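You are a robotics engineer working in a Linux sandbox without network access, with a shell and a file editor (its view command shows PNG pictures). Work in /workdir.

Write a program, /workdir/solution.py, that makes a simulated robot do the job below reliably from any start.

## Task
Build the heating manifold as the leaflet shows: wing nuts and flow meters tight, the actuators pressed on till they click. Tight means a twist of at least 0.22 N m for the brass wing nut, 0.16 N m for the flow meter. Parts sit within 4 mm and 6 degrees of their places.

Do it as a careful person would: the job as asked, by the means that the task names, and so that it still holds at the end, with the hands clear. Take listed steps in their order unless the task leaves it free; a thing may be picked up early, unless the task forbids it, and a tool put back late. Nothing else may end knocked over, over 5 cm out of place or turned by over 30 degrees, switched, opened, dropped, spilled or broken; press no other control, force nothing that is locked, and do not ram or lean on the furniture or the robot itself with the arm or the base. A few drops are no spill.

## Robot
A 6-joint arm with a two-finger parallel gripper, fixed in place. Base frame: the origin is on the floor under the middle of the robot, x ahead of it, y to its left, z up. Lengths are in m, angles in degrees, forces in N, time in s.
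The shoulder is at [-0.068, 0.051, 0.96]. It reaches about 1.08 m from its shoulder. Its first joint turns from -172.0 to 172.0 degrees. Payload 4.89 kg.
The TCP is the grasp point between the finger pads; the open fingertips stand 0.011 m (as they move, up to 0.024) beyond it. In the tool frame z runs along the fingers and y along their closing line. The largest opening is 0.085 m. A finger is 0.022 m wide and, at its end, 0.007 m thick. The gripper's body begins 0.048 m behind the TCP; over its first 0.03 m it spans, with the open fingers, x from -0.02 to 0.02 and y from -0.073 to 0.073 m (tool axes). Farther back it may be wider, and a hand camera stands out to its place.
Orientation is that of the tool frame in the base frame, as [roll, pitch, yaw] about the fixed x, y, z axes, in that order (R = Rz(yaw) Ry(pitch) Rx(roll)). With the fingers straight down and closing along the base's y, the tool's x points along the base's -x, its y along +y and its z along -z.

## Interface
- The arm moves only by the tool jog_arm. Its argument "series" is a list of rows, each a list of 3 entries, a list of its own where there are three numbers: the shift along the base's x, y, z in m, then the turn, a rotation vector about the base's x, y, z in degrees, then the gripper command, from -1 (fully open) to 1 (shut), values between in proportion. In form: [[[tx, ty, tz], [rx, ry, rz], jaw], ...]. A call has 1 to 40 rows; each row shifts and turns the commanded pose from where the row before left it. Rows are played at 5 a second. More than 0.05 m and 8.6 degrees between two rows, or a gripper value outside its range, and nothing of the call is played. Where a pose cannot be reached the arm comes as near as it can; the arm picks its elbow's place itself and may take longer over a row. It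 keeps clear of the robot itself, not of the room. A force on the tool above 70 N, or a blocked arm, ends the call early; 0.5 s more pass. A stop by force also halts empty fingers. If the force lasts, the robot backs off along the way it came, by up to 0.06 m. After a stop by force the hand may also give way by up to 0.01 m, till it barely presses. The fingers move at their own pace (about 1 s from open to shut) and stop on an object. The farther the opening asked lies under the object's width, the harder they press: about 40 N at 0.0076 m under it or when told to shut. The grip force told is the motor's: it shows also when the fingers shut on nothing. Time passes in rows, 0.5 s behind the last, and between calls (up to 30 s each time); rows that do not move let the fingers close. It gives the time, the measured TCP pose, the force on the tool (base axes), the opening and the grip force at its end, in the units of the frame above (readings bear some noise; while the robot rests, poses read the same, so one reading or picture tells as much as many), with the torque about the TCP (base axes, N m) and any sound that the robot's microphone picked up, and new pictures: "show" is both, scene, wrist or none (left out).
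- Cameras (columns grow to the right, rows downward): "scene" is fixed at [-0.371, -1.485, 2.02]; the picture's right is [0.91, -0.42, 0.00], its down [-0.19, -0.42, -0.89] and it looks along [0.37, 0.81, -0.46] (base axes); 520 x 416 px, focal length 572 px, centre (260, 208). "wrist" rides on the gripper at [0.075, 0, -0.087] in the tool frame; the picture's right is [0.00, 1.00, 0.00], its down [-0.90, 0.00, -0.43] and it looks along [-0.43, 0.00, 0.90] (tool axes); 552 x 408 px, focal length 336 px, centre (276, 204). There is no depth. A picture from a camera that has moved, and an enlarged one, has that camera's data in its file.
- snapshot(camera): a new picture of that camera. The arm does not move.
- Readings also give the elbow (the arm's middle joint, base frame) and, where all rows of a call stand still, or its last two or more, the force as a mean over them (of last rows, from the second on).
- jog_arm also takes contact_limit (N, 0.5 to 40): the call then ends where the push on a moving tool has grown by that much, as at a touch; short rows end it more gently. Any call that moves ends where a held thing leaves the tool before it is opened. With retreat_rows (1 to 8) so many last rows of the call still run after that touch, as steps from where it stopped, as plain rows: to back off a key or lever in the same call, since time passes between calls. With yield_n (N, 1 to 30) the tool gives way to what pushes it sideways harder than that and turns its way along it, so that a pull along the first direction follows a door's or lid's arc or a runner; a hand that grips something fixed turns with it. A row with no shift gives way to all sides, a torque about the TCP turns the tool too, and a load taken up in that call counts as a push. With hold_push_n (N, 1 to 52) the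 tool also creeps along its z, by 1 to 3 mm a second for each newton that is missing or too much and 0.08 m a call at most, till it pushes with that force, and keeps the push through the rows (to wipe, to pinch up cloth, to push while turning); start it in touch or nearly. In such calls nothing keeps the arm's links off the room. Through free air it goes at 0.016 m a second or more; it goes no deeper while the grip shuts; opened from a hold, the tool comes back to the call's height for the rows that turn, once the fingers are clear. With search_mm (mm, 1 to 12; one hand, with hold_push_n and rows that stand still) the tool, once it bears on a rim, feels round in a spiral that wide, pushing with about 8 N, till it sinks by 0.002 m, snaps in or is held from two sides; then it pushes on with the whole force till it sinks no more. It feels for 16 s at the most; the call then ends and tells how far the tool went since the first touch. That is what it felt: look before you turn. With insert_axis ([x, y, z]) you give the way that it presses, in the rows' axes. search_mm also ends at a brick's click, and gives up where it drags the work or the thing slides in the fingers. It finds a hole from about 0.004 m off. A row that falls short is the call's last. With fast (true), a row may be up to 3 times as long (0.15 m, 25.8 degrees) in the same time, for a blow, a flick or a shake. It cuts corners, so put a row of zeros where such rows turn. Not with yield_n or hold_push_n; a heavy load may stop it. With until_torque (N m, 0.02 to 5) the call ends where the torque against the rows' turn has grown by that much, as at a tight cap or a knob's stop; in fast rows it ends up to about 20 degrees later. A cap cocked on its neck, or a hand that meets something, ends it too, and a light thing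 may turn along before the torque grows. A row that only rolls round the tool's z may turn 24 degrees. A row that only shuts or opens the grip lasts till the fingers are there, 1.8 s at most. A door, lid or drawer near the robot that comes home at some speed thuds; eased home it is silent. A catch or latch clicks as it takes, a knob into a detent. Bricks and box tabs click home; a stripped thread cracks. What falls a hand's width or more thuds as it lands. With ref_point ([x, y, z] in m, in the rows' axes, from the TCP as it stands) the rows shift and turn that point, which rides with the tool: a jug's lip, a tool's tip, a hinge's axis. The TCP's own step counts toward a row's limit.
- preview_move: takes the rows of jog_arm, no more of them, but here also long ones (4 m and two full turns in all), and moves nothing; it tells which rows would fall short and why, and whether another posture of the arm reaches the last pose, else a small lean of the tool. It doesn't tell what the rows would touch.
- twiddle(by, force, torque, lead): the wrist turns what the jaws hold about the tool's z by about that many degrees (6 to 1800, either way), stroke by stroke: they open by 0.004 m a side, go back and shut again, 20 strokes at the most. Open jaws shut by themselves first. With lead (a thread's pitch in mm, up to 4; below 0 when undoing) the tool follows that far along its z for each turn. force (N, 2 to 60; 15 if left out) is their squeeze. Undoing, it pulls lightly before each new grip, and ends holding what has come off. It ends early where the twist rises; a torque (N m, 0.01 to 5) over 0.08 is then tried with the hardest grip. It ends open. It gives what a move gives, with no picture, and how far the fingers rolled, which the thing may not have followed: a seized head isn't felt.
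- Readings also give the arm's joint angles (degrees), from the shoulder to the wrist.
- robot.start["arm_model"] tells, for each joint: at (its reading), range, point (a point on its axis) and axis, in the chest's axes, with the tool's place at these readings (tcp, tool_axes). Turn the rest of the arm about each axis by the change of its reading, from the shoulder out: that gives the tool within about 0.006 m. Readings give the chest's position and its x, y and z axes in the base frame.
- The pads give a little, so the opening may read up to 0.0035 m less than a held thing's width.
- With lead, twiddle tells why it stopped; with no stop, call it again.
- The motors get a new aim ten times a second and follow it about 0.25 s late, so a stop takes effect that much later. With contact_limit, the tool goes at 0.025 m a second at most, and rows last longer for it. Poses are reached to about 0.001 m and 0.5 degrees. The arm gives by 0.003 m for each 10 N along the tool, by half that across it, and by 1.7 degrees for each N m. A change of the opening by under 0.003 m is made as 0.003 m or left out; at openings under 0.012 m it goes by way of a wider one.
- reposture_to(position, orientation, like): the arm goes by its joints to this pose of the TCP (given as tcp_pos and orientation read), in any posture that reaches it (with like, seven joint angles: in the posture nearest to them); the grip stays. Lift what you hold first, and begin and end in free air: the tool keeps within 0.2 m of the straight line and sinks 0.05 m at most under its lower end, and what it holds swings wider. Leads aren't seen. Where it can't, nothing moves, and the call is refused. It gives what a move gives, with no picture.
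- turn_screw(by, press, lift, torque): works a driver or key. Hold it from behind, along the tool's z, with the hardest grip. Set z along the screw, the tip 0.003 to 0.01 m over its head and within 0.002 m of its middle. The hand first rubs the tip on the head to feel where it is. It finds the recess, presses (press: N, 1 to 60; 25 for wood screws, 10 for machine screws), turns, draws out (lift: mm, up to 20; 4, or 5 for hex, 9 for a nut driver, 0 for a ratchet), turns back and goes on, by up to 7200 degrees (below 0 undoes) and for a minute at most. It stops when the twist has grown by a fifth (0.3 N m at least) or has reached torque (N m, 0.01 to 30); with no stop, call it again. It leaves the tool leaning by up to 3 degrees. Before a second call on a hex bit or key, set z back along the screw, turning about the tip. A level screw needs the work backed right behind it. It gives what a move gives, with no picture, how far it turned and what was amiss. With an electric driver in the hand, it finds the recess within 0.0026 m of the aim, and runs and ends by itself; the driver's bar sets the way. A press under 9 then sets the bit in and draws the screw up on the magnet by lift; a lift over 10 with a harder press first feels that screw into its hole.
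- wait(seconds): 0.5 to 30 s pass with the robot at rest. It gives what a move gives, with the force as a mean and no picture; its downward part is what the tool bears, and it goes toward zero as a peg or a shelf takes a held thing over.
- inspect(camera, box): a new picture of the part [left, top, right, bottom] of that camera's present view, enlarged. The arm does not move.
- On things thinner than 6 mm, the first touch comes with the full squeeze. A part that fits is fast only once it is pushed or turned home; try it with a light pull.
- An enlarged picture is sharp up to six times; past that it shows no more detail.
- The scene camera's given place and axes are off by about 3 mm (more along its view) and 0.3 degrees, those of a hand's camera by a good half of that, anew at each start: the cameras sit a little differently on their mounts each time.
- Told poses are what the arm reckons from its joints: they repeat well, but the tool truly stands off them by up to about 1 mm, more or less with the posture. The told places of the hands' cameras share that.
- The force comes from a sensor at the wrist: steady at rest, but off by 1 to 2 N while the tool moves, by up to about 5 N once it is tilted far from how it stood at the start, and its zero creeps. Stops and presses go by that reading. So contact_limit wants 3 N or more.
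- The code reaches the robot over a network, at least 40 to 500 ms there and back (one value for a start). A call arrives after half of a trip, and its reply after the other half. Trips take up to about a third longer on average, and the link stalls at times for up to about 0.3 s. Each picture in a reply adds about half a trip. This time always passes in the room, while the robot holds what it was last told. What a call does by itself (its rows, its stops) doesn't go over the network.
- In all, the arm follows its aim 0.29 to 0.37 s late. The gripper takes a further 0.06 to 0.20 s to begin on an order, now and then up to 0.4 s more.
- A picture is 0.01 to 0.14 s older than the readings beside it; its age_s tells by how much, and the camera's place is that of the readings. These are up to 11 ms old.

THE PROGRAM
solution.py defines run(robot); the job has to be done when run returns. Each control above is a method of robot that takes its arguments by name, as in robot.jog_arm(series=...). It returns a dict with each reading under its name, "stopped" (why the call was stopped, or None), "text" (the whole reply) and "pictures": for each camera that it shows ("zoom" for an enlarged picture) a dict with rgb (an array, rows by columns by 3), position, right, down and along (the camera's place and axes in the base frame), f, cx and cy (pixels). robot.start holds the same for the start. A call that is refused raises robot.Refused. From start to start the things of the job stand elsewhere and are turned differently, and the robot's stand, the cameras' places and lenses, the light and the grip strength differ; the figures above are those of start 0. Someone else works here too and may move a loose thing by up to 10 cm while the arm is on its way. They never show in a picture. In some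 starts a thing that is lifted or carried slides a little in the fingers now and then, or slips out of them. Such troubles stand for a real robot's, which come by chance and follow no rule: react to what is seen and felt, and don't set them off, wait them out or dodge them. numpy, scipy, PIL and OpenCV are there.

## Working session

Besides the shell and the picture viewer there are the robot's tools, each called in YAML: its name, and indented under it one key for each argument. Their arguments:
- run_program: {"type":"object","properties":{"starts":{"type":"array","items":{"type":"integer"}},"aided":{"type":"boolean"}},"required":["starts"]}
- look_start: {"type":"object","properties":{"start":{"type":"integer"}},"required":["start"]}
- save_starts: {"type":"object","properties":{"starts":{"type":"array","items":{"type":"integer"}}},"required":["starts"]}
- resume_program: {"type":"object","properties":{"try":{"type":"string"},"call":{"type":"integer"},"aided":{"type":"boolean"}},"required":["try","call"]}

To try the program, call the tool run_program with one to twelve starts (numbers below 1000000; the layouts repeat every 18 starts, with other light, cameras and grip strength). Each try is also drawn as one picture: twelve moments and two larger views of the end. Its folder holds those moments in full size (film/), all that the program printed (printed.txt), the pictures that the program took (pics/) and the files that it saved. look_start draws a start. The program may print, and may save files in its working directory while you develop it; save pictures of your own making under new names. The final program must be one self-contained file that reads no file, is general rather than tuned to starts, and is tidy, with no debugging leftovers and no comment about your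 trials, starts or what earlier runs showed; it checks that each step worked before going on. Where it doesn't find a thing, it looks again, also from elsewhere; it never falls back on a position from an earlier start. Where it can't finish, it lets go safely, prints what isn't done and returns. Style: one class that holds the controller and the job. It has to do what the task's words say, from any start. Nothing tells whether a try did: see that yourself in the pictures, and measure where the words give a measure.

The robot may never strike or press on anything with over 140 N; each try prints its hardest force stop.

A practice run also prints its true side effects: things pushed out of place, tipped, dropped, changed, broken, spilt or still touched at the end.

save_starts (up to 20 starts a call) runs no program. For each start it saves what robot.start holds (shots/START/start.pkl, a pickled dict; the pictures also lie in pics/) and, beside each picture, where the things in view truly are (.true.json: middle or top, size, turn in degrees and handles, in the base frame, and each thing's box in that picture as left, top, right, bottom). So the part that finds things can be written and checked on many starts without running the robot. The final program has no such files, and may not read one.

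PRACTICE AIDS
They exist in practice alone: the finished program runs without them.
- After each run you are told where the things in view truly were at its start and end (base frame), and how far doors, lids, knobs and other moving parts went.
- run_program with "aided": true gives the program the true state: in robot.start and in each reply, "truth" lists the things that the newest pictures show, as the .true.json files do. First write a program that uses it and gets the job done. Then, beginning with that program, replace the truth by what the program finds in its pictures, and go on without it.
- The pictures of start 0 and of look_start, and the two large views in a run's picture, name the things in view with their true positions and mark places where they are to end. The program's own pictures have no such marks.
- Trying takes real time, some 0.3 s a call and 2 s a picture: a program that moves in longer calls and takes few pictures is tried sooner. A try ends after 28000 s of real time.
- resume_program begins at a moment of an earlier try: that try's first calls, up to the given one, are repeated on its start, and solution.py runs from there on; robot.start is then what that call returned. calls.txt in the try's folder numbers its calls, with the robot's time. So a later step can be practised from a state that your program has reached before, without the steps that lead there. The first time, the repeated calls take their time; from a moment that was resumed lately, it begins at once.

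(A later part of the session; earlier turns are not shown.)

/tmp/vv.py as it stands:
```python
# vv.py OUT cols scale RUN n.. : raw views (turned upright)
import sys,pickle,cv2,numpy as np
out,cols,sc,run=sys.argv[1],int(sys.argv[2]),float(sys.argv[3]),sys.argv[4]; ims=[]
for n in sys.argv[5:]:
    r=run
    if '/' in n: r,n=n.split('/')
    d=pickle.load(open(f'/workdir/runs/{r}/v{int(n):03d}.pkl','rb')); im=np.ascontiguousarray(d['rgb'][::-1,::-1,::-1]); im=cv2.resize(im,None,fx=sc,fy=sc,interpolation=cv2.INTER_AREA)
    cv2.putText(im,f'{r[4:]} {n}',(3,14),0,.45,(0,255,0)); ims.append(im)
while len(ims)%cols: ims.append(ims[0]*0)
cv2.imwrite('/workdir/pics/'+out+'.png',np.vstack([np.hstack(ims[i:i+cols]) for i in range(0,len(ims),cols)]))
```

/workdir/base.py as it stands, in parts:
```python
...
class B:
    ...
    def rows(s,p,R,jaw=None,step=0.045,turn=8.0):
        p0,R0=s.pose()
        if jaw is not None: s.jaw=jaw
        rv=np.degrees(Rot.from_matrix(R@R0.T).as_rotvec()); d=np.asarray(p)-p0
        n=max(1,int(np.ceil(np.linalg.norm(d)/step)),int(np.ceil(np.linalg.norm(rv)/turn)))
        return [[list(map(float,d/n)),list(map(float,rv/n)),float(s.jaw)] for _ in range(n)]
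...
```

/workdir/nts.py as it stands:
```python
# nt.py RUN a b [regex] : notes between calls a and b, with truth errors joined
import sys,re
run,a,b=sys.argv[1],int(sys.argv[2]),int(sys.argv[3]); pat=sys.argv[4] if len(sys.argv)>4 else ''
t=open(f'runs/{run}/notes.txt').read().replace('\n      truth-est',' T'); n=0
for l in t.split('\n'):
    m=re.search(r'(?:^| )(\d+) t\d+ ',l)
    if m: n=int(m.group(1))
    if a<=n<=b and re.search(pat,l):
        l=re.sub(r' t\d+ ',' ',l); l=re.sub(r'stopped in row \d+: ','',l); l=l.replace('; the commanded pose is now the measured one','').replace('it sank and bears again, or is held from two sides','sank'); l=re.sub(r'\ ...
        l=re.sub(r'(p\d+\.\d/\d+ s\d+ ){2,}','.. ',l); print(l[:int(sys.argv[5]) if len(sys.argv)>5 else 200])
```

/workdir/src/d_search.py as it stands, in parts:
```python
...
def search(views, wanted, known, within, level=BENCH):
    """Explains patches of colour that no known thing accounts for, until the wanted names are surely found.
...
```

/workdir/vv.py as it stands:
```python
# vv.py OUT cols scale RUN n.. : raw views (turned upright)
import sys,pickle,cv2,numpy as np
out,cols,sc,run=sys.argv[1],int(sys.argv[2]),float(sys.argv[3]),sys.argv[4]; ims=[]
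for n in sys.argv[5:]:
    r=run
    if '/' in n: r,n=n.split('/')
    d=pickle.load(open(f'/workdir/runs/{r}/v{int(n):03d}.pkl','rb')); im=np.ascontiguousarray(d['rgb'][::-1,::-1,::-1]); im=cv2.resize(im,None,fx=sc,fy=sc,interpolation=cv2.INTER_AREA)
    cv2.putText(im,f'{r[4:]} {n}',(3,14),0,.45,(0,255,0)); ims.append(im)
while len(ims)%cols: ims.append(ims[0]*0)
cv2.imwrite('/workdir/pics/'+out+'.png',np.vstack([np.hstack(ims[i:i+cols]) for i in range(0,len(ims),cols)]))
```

View /workdir/pics/a.png

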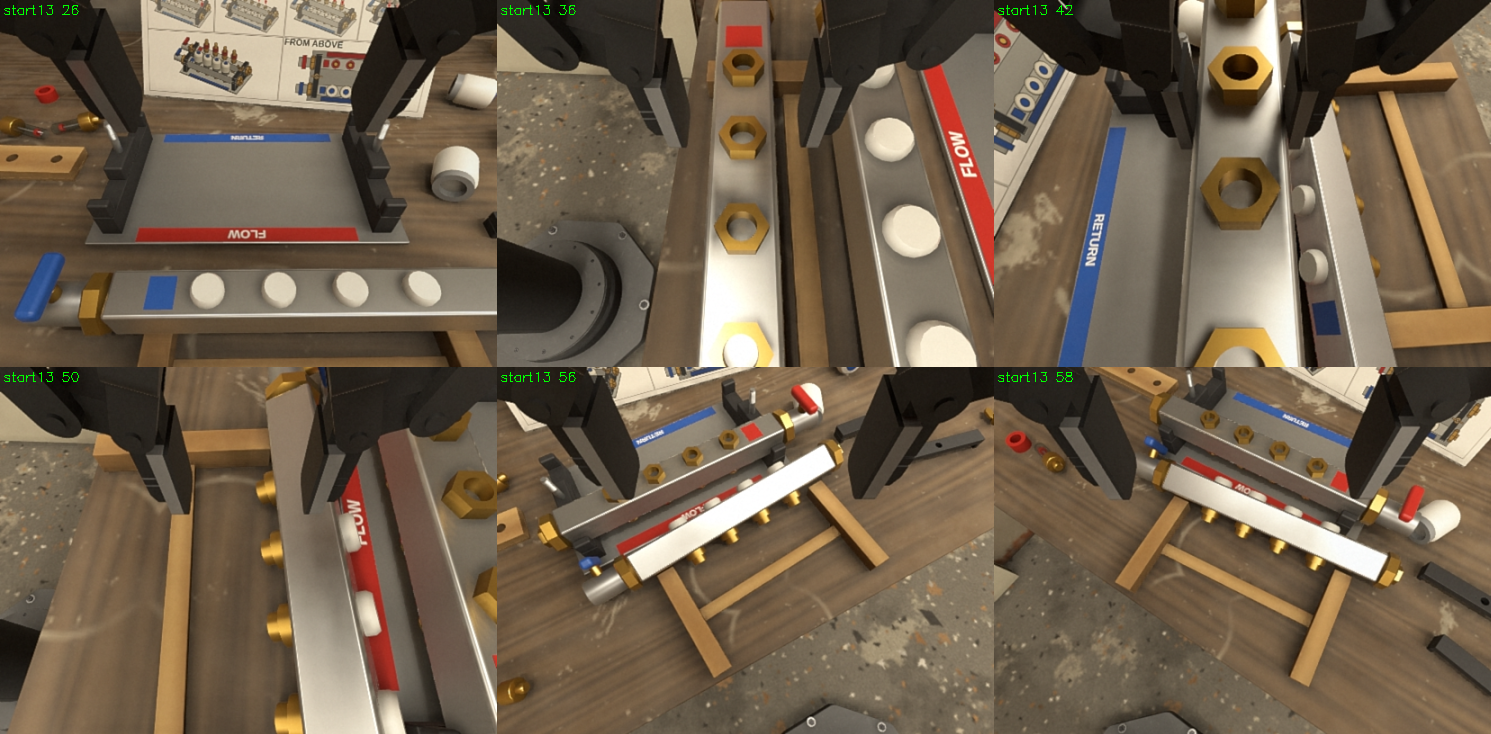

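```bash
cd /workdir && cat > slips.py <<'E'
import glob,re,sys
for d in sorted(glob.glob('runs/0[2-9]*_start*')):
    try: log=open(d+'/log.txt').read().replace('\n    -> ',' => '); notes=open(d+'/notes.txt').read()
    except: continue
    if len(sys.argv)>1 and d[5:8]<sys.argv[1]: continue
    taken=[(int(n),nm) for n,nm in re.findall(r'(\d+) t\d+ taken (\w+)',notes)]
    out=[]
    for l in log.split('\n'):
        if 'left the tool' in l:
            n=int(l.split()[0]); k=[i for i,(m,_) in enumerate(taken) if m<n]
            row=re.search(r'stopped in row (\d+)',l); rows=re.search(r"'rows': (\d+)",l)
            out.append('OUT lift#%d %s call+%d row %s/%s'%(len(k),taken[k[-1]][1] if k else '?',n-taken[k[-1]][0] if k else 0,row and row[1],rows and rows[1]))
    sl=[(int(n),nm,float(a)) for n,nm,a in re.findall(r'(\d+) t\d+ inhand (\w+)(?: bar)? [\d.]+ \[ *(-?[\d.]+)',notes) if abs(float(a))>3]
    print(d[5:],len(taken),'lifts',out,['slide#%d %s %.0f'%(sum(m<n for m,_ in taken),nm,a) for n,nm,a in sl][:5])
E
python3 slips.py 023
```

```text
023_start0 13 lifts [] ['slide#5 nut -3']
023_start1 21 lifts [] []
023_start13 19 lifts [] ['slide#5 nut -4', 'slide#7 nut -7', 'slide#12 meter -4', 'slide#19 actuator 7']
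023_start2 22 lifts ['OUT lift#8 nut call+57 row 6/6'] ['slide#9 meter -6']
023_start4 8 lifts [] ['slide#7 nut -4']
023_start9 6 lifts ['OUT lift#6 nut call+1 row 2/2'] []
024_start4 0 lifts [] []
025_start4 0 lifts [] []
026_start0 22 lifts [] []
026_start10 21 lifts [] []
026_start14 14 lifts [] []
026_start16 21 lifts [] []
026_start4 24 lifts [] []
026_start9 5 lifts [] []
027_start14 0 lifts [] []
028_start14 1 lifts ['OUT lift#1 flow call+2 row 6/26'] []
028_start3 23 lifts [] []
028_start5 25 lifts ['OUT lift#7 nut call+2 row 5/29', 'OUT lift#12 meter call+1 row 2/2'] ['slide#18 ring -3', 'slide#25 actuator 4']
028_start6 20 lifts [] []
028_start7 20 lifts [] []
028_start9 22 lifts ['OUT lift#18 actuator call+2 row 15/27'] []
029_start1 13 lifts [] ['slide#7 clamp -3', 'slide#11 clamp 8']
029_start11 44 lifts [] ['slide#17 clamp 4']
029_start12 15 lifts [] []
029_start13 1 lifts [] ['slide#1 flow 9']
029_start15 25 lifts ['OUT lift#7 nut call+3 row 7/21', 'OUT lift#11 meter call+3 row 5/27'] []
029_start17 7 lifts [] []
029_start2 18 lifts [] ['slide#12 clamp 7']
029_start8 80 lifts [] ['slide#76 actuator -6', 'slide#76 actuator -6', 'slide#76 actuator -5']
```

```bash
cd /workdir && python3 nts.py 029_start1 60 150 '' 200 | grep -v found | cut -c1-190 | head -60; echo; python3 nts.py 029_start11 60 102 '' 200 | grep -v found | cut -c1-190 | head -30
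```

```text
61 hover clamp 0.58 1.00 1.0 [-0. -0. 0.] -0.02 T clamp [-0.3 0.3 -0. ]
63 taken clamp 0.58 [0. -0.1 -3.7] T clamp [-0.2 0.3 -0. ]
67 inhand clamp 0.57 [-1.8 0.1 1.1] T clamp [0.1 -0.5 -0.4]
67 base 0.54 [-0.2 0.7 -0. ] 0.09 T frame [0.5 0.2 -0.1]
0.7,0.2:1.2 71 in clamp
74 confirm clamp 1.00 1.0 0.28 T clamp [1. -0.1 -1.8]
74 plan clamp 1 clamp final 0 0.30
76 hover clamp 0.38 1.00 0.38520744 [1. -0.8 0. ] 0.57 T clamp [-10.1 234.2 59. ]
76 TROUBLE the clamp is not where it was
79 base 0.74 [0.3 -0.2 -0. ] -0.04 T frame [0.6 -0.6 -0.1]
111 plan clamp 1 clamp STOPOVER 21 10.91
113 hover clamp 0.11 1.00 0.75639397 [-0.4 1.9 0. ] -5.23 T clamp [5.7 5.8 -0. ]
113 TROUBLE the clamp is not where it was
116 base 0.75 [0.1 -0. -0. ] 0.03 T frame [0.4 -0.4 -0.1]
120 plan clamp 1 clamp STOPOVER 21 11.14
122 hover clamp 0.48 1.00 1.0 [0.2 -0.4 0. ] 0.34 T clamp [-0.3 0.4 -0. ]
124 taken clamp 0.41 [0.1 -0.2 -0.5] T clamp [-0.2 -0.4 0. ]
128 inhand clamp 0.78 [-0.3 -0.1 -0.3] T clamp [-0.2 0.5 0.1]
130 put clamp -0.01
132 plan clamp 1 clamp final 0 0.00
134 hover clamp 0.51 1.00 1.0 [0.7 -0.1 0. ] 0.12 T clamp [-0.7 0.1 -0. ]
136 taken clamp 0.47 [-0.3 -0.1 -3.1] T clamp [-0.7 0.1 -0. ]
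139 DROP clamp 5/15 [244.3 -68.6 65.4]
139 TROUBLE dropped
142 base 0.74 [-0.1 -0.1 -0. ] 0.02 T frame [0.3 -0.3 -0.1]
146 plan clamp 1 actuator STOPOVER 12 1.39
148 hover actuator 0.53 1.00 0.55687225 [0.3 0.3 0. ] 0.23 T actuator [-0.6 -0.6 0.5]
150 taken actuator 0.42 [-0.1 -0.2 0. ] T actuator [0.1 -0.4 -0.6]

60 true_up return bar 0.61 [0.2 -0. 0. ] T return bar [0.2 0.9 -0.8]
60 plan clamp 0 clamp final 0 0.00
62 hover clamp 0.51 1.00 1.0 [0.1 -1.1 0. ] -0.24 T clamp [-0.7 1. -0. ]
64 taken clamp 0.38 [0.1 0.8 -1.1] T clamp [-0.3 -0.4 -0. ]
68 inhand clamp 0.55 [0.5 -0.3 -1.6] T clamp [0.6 -0.9 -0.2]
68 base 0.57 [-0.2 0.8 -0. ] -0.11 T frame [0.9 -0.6 0.1]
0.3,-0.2:-1.8 72 in clamp
75 confirm clamp 1.00 1.0 0.27 T clamp [0.5 -0.9 -1.6]
75 plan clamp 1 clamp final 0 0.30
77 hover clamp 0.36 1.00 0.50496525 [0.5 -0.2 0. ] -0.03 T clamp [24. 203.8 59. ]
80 TROUBLE the fingers missed the clamp
83 base 0.68 [0.7 -0.3 -0. ] 0.04 T frame [1.3 -1.2 0.1]
91 plan clamp 1 clamp final 0 0.00
93 hover clamp 0.55 1.00 1.0 [0.5 -1.1 0. ] 0.06 T clamp [-0.9 0.2 -0. ]
95 taken clamp 0.51 [0.2 0.6 -3.3] T clamp [-0.2 0.5 -0.1]
98 DROP clamp 21/30 [191.4 -35.8 92.9]
98 TROUBLE dropped
101 base 0.68 [-0.1 -0.1 -0. ] -0.05 T frame [0.6 -0.9 0.1]
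```

```bash
cd /workdir && python3 - <<'E'
import cv2,numpy as np
fs=['029_start1/o076','029_start1/o113','029_start1/o122','029_start11/o077','029_start11/o093','029_start1/o061']
ims=[cv2.resize(cv2.imread('runs/'+f+'.png'),None,fx=.9,fy=.9) for f in fs]
cv2.imwrite('pics/a.png',np.vstack([np.hstack(ims[:3]),np.hstack(ims[3:])]))
E
grep -h "found clamp" runs/029_start1/notes.txt | head -24 | tr '\n' ';'; echo; grep -h "found clamp" runs/029_start11/notes.txt | head -14| tr '\n' ';'; grep -h -A8 "side effects\|moved" runs/029_start1/printed.txt | head
```

```text
30 t55 found clamp 0.89 [596.3 131.7];30 t55 found clamp 0.66 [502.1 366.7];30 t55 found clamp 0.47 [ 202.2 1053.2];30 t55 found clamp 0.47 [ 77.5 597.2];30 t55 found clamp 0.44 [390.3 504.3];30 t55 found clamp 0.41 [124.1 975.6];30 t55 found clamp 0.38 [344.6 462.6];30 t55 found clamp 0.33 [639.3 823.7];stock actuator 0.73 0.91334015 | stock actuator 0.56 0.77811563 | stock meter 0.61 0.9756189 | stock nut 0.63 0.8486784 | 83 t171 found clamp 0.44 [467.6 565.2];83 t171 found clamp 0.41 [536.9 295.1];83 t171 found clamp 0.38 [505.4 615.8];83 t171 found clamp 0.34 [319.3 359. ];83 t171 found clamp 0.33 [677.4 384.8];87 t180 found clamp 0.45 [542.5 299.9];87 t180 found clamp 0.42 [377.4 463. ];87 t180 found clamp 0.40 [365.4 319. ];87 t180 found clamp 0.37 [223.5 460.7];87 t180 found clamp 0.35 [581.2 903.3];87 t180 found clamp 0.33 [502.7 660.1];87 t180 found clamp 0.31 [454.6 533.8];87 t180 found clamp 0.30 [317.6 864.6];87 t180 found clamp 0.26 [407.3 641.1];91 t191 found clamp 0.41 [561.3 113.4];91 t191 found clamp 0.33 [779.7  96.5];
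30 t53 found clamp 0.79 [507.7 294.2];30 t53 found clamp 0.75 [355.4 470.4];30 t53 found clamp 0.39 [451.7 960.5];30 t53 found clamp 0.34 [-48.3 655.4];30 t53 found clamp 0.31 [315.  597.1];30 t53 found clamp 0.28 [169.1 438. ];stock actuator 0.69 0.8609047 | stock ring 0.77 1.0 | 87 t178 found clamp 0.49 [540.9 211.8];87 t178 found clamp 0.44 [400. 414.];87 t178 found clamp 0.39 [382.7 690.4];87 t178 found clamp 0.38 [344.3 645.1];87 t178 found clamp 0.33 [764.2 445.9];91 t188 found clamp 0.83 [536.4 203.9];105 t219 found clamp 0.68 [586.5 341.2];stock actuator 0.80 0.97329885 | stock actuator 0.58 0.95043516 | stock actuator 0.67 0.9160782 | stock nut 0.57 0.86902803 | stock nut 0.56 0.84196717 | stock actuator 0.80 0.96319413 | 122 t250 found clamp 0.66 [591.9 315.4];
```

View /workdir/pics/a.png

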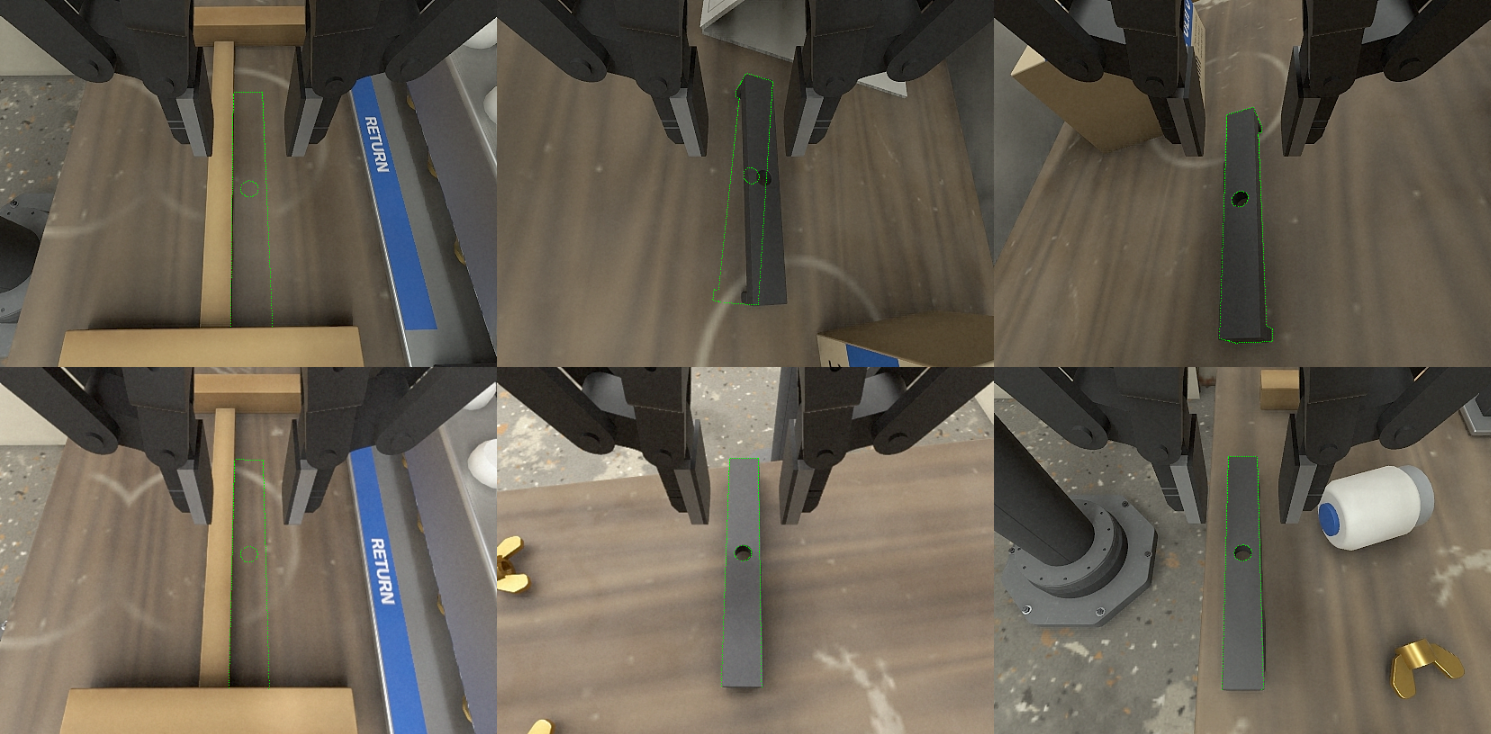

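```bash
cd /workdir && python3 nts.py 029_start15 610 720 '' 220 | grep -v "found\|^stock" | cut -c1-200 | head -40; echo; python3 nts.py 029_start8 3060 3180 '' 220 | grep -v "found\|^stock" | cut -c1-200 | head -40
```

```text
611 taken actuator 0.67 [-0.1 0.2 -0. ] T actuator [-0.1 -0.6 0.5]
614 DROP actuator 36/38 [24.5 -44.9 129.4]
614 TROUBLE dropped
617 base 0.60 [-0.6 1.2 -0. ] 0.23 T frame [-0.2 -0.5 0. ]
629 stray? actuator 0.3762199 [459.3 553.6 842.7]
637 plan actuator 2 actuator final 17 1.18
639 hover actuator 0.19 1.00 0.46708858 [0.6 2.3 0. ] -1.69 T actuator [6. 5.4 -4.5]
639 TROUBLE the actuator is not where it was
642 base 0.60 [0.2 0.1 -0. ] 0.05 T frame [0.4 -1.7 0. ]
654 stray? actuator 0.39270464 [442.6 567.6 841.9]
670 stray? actuator 0.33105445 [454.3 564.5 848.4]
706 STRAY actuator 0.47378564 26 [24.6 -56.6 103.5] T actuator [7.7 7.7 -5.2]
706 plan actuator 2 actuator final 23 1.32
708 hover actuator 0.29 1.00 0.5832681 [-1.8 1.6 0. ] -8.30 T actuator [8.3 7.3 -5.2]
709 TROUBLE the fingers met something by the actuator
712 base 0.63 [-0.1 -0. -0. ] -0.06 T frame [0.2 -1.8 0. ]

3.2,2.9:7.0 -0.6,-0.6:7.1 0.7,1.8:7.1 3.1,-0.9:4.9 0.9,0.1:7.2 -1.3,1.4:7.1 2.1,-2.8:4.2 -0.1,-1.9:7.0 -2.2,-0.7:7.0 4.0,-0.1:3.9 4.3,-0.5:2.9 3096 in actuator
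3100 cap [0. 0.2 0.6]
3104 pressed 52 [0.8 3.2 -0.4] None False
3105 TROUBLE the actuator did not click
3108 base 0.59 [0.3 0.3 -0. ] 0.01 T frame [-0.2 -0. 0.2]
3118 cap [-0.1 0.5 0.1]
3122 pressed 52 [-0.7 2.3 -1.1] None False
3123 TROUBLE the actuator did not click
3126 base 0.55 [0.3 -0.2 -0. ] 0.05 T frame [-0.5 -0.3 0.2]
3136 cap [0.2 -0.1 0.2]
3140 pressed 52 [0.2 0.7 -0.8] None False
3141 TROUBLE the actuator did not click
3144 base 0.57 [0.3 0.1 -0. ] 0.08 T frame [-0.8 -0.1 0.2]
3154 cap [0.6 -0.3 0.6]
3158 pressed 52 [-0.6 1.8 -0.6] None False
3159 TROUBLE the actuator did not click
3159 GAVEUP actuator the actuator did not click
3160 plan actuator 1 actuator final 45 2.00
3162 hover actuator 0.54 1.00 0.45858628 [-0.3 -0.4 0. ] -0.56 T actuator [57.6 119.6 -0.5]
3164 taken actuator 0.47 [0. 0.1 0. ] T actuator [57.5 119.7 -0.5]
3168 inhand actuator 0.07 [-5.8 0.3 0. ] T actuator [-171.4 -46.6 -108.6]
3168 base 0.58 [0.3 -0.8 0. ] -0.18 T frame [-1.1 -0.2 0.2]
```

```bash
cd /workdir && python3 nts.py 029_start17 60 190 '' 220 | grep -v "found\|^stock" | cut -c1-200 | head -48; python3 drops.py 029_start12 029_start2 029_start15 029_start8 | cut -c1-260
```

```text
61 hover clamp 0.61 1.00 0.9999528 [-0.4 0.2 0. ] 0.22 T clamp [0.7 -0.2 -0. ]
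63 taken clamp 0.62 [-0.1 0.1 -3.5] T clamp [0.9 -0.1 -0. ]
66 DROP clamp 26/29 [-135. 0. 112.7]
66 TROUBLE dropped
69 base 0.67 [0.7 0.4 -0. ] 0.08 T frame [0.9 -0.2 0.6]
113 stray? clamp 0 False
133 plan clamp 0 clamp final 0 0.00
135 hover clamp 0.57 1.00 0.9998752 [0.3 -0.6 0. ] -0.42 T clamp [0.5 -0.4 -0. ]
137 taken clamp 0.50 [-0.4 0.2 -1. ] T clamp [-0. -0.9 -0.1]
142 inhand clamp 0.44 [-0.1 -0.2 2.3] T clamp [0.2 0.3 0.3]
142 base 0.48 [-0.2 -0.8 -0. ] -0.13 T frame [0.2 -0.6 0.6]
start12 100 nut 25/35 [ -96 -128 76 ] -> (-135, 0, 97), 0: !dropped; f0; in nut;
start12 178 SLIP nut -> (105, -37, 17), 0:( !there is no viewpoint;)* GAVEUP nut there is no;
start12 554 ring 15/18 [-24 45 166 ] -> : !dropped; f0; in ring;
start12 583 ring 28/32 [ 16 28 155 ] -> : !dropped; S0.66581714;( !no ring can be taken;)* GAVEUP ring no ring ca;
    start12 663 TROUBLE no ring can be taken
    start12 670 TROUBLE no ring can be taken
    start12 677 TROUBLE no ring can be taken
    start12 684 TROUBLE no ring can be taken
    start12 691 TROUBLE no ring can be taken
    start12 698 TROUBLE no ring can be taken
    start12 705 TROUBLE no ring can be taken
    start12 712 TROUBLE no ring can be taken
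    start12 719 TROUBLE no ring can be taken
    start12 726 TROUBLE no ring can be taken
    start12 726 GAVEUP ring no ring can be taken
start2 41 meter 0/14 [-198 122 46 ] -> (-195, 135, 11), 98: !dropped; f0; in flow bar;
start2 97 clamp 4/30 [ 239 -121 92 ] -> (256, -160, 9), 180: !dropped;( S0;)*( f15;)* in clamp;
start2 154 clamp 13/19 [307 -65 45 ] -> : !dropped;( S0;)* R0;( f0;)* in clamp;
start2 228 nut 4/27 [ 152 -170 63 ] -> (196, -215, 6), 119: !dropped;( f45;)* f60; in nut;
start2 334 SLIP nut -> (279, -173, 10), 0: f0; in nut;
    start2 409 TROUBLE the meter is not where it was
start2 464 meter 28/36 [-55 4 146 ] -> (-91, -13, 18), 98: !dropped; S0.6768236;( !no meter can be taken;)* GAVEUP meter no meter ;
    start2 544 TROUBLE no meter can be taken
    start2 547 TROUBLE there is no viewpoint
    start2 554 TROUBLE no meter can be taken
    start2 561 TROUBLE no meter can be taken
    start2 568 TROUBLE no meter can be taken
    start2 575 TROUBLE no meter can be taken
    start2 582 TROUBLE no meter can be taken
    start2 589 TROUBLE no meter can be taken
    start2 596 TROUBLE no meter can be taken
    start2 599 TROUBLE there is no viewpoint
    start2 599 GAVEUP meter there is no viewpoint
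    start2 600 TROUBLE no meter can be taken
    start2 607 TROUBLE no meter can be taken
    start2 614 TROUBLE no meter can be taken
    start2 621 TROUBLE no meter can be taken
    start2 628 TROUBLE no meter can be taken
    start2 635 TROUBLE no meter can be taken
    start2 642 TROUBLE no meter can be taken
    start2 649 TROUBLE no meter can be taken
    start2 656 TROUBLE no meter can be taken
    start2 659 TROUBLE there is no viewpoint
    start2 659 GAVEUP meter there is no viewpoint
start15 168 nut 18/22 [265 -53 43 ] -> (350, 177, 6), 119: !dropped; f30; S8; f37; S0; f0; !nut is not where it w; f0; in nut;
start15 282 SLIP meter -> (-291, 93, 11), 98: f37; in meter;
start15 434 meter 16/20 [-211 -135 66 ] -> (-308, -82, 11), 98: !dropped; f38; in meter;
start15 525 ring 4/33 [-330 -63 41 ] -> (-344, -115, 6), 180: !dropped; f0; in ring;
start15 614 actuator 36/38 [ 24 -44 129 ] -> (23, -45, 98), 0: !dropped; S0.46971023; f17; !actuator is not where; S0.47378564; f23; !met something by actu; S0.45158044; f23; !met something by actu; S0.4849875; f21; !actuator is not where; S0.49235976; f25; f2
start8 93 nut 15/27 [ -17 -122 85 ] -> (-43, -129, 7), 90: !dropped; S15;( f0;)* in nut;
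start8 220 nut 13/17 [152 -5 113 ] -> (211, -7, 10), 180: !dropped; S0.7461789;( S0;)* R0; S0.75268924; R0; S0.75566334; R0; S0.69552654; R0; S0.7371487; R0; S0.71857136; R0; S0.73607266; !no nut got to its sea; R0; S0.7475299; R0; S0.74832135; R0; S0.72066224
start8 2390 meter 24/35 [-103 -51 139 ] -> (-124, -123, 11), 98: !dropped; S0; f45; in meter;
start8 2467 meter 15/34 [-88 -61 116 ] -> : !dropped; S0.7465751; S0; f38; in meter;
start8 2637 meter 13/17 [-163 -137 49 ] -> (-209, -181, 11), 98: !dropped; f46; in meter;
start8 2756 actuator 22/24 [-74 -45 129 ] -> (-76, -45, 98), 0: !dropped;( !there is no viewpoint;)* S0.46041623; f23; in actuator;
    start8 3105 TROUBLE the actuator did not click
    start8 3123 TROUBLE the actuator did not click
    start8 3141 TROUBLE the actuator did not click
    start8 3159 TROUBLE the actuator did not click
    start8 3159 GAVEUP actuator the actuator did not click
    start8 3372 TROUBLE the actuator did not go into its seat
    start8 3416 TROUBLE the actuator is not where it was
```

```bash
cd /workdir && python3 vv.py a 3 0.9 029_start17 69 77 79 029_start8/3108 029_start8/3110 029_start15/623 029_start12/181 029_start12/595 029_start2/473; ls runs/029_start12/v1[789]*.pkl runs/029_start12/v59*.pkl runs/029_start2/v4[67]*.pkl | sed 's/.*\/v//' | tr '\n' ' '
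```

```text
170.pkl 174.pkl 176.pkl 178.pkl 181.pkl 183.pkl 185.pkl 187.pkl 189.pkl 191.pkl 193.pkl 195.pkl 197.pkl 199.pkl 590.pkl 592.pkl 594.pkl 596.pkl 598.pkl 461.pkl 467.pkl 469.pkl 471.pkl 473.pkl 475.pkl 477.pkl 479.pkl Traceback (most recent call last):
  File "/workdir/vv.py", line 7, in <module>
    d=pickle.load(open(f'/workdir/runs/{r}/v{int(n):03d}.pkl','rb')); im=np.ascontiguousarray(d['rgb'][::-1,::-1,::-1]); im=cv2.resize(im,None,fx=sc,fy=sc,interpolation=cv2.INTER_AREA)
                  ~~~~^^^^^^^^^^^^^^^^^^^^^^^^^^^^^^^^^^^^^^^^^^^^^
FileNotFoundError: [Errno 2] No such file or directory: '/workdir/runs/029_start12/v595.pkl'
```

View /workdir/pics/a.png

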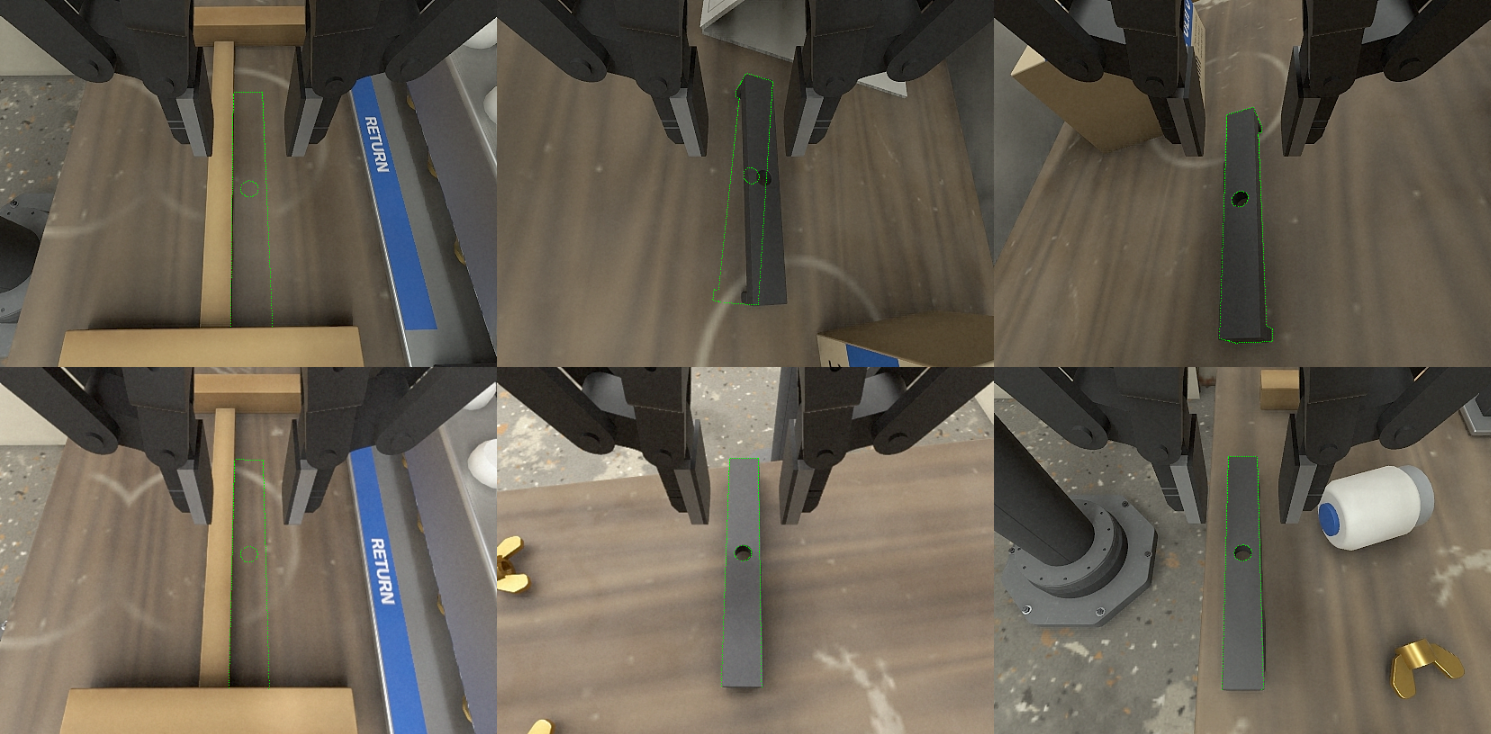

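```bash
cd /workdir && python3 vv.py a 3 0.9 029_start17 69 77 79 029_start8/3108 029_start8/3110 029_start15/623 029_start12/181 029_start12/594 029_start2/473
```

```text
(no output)
```

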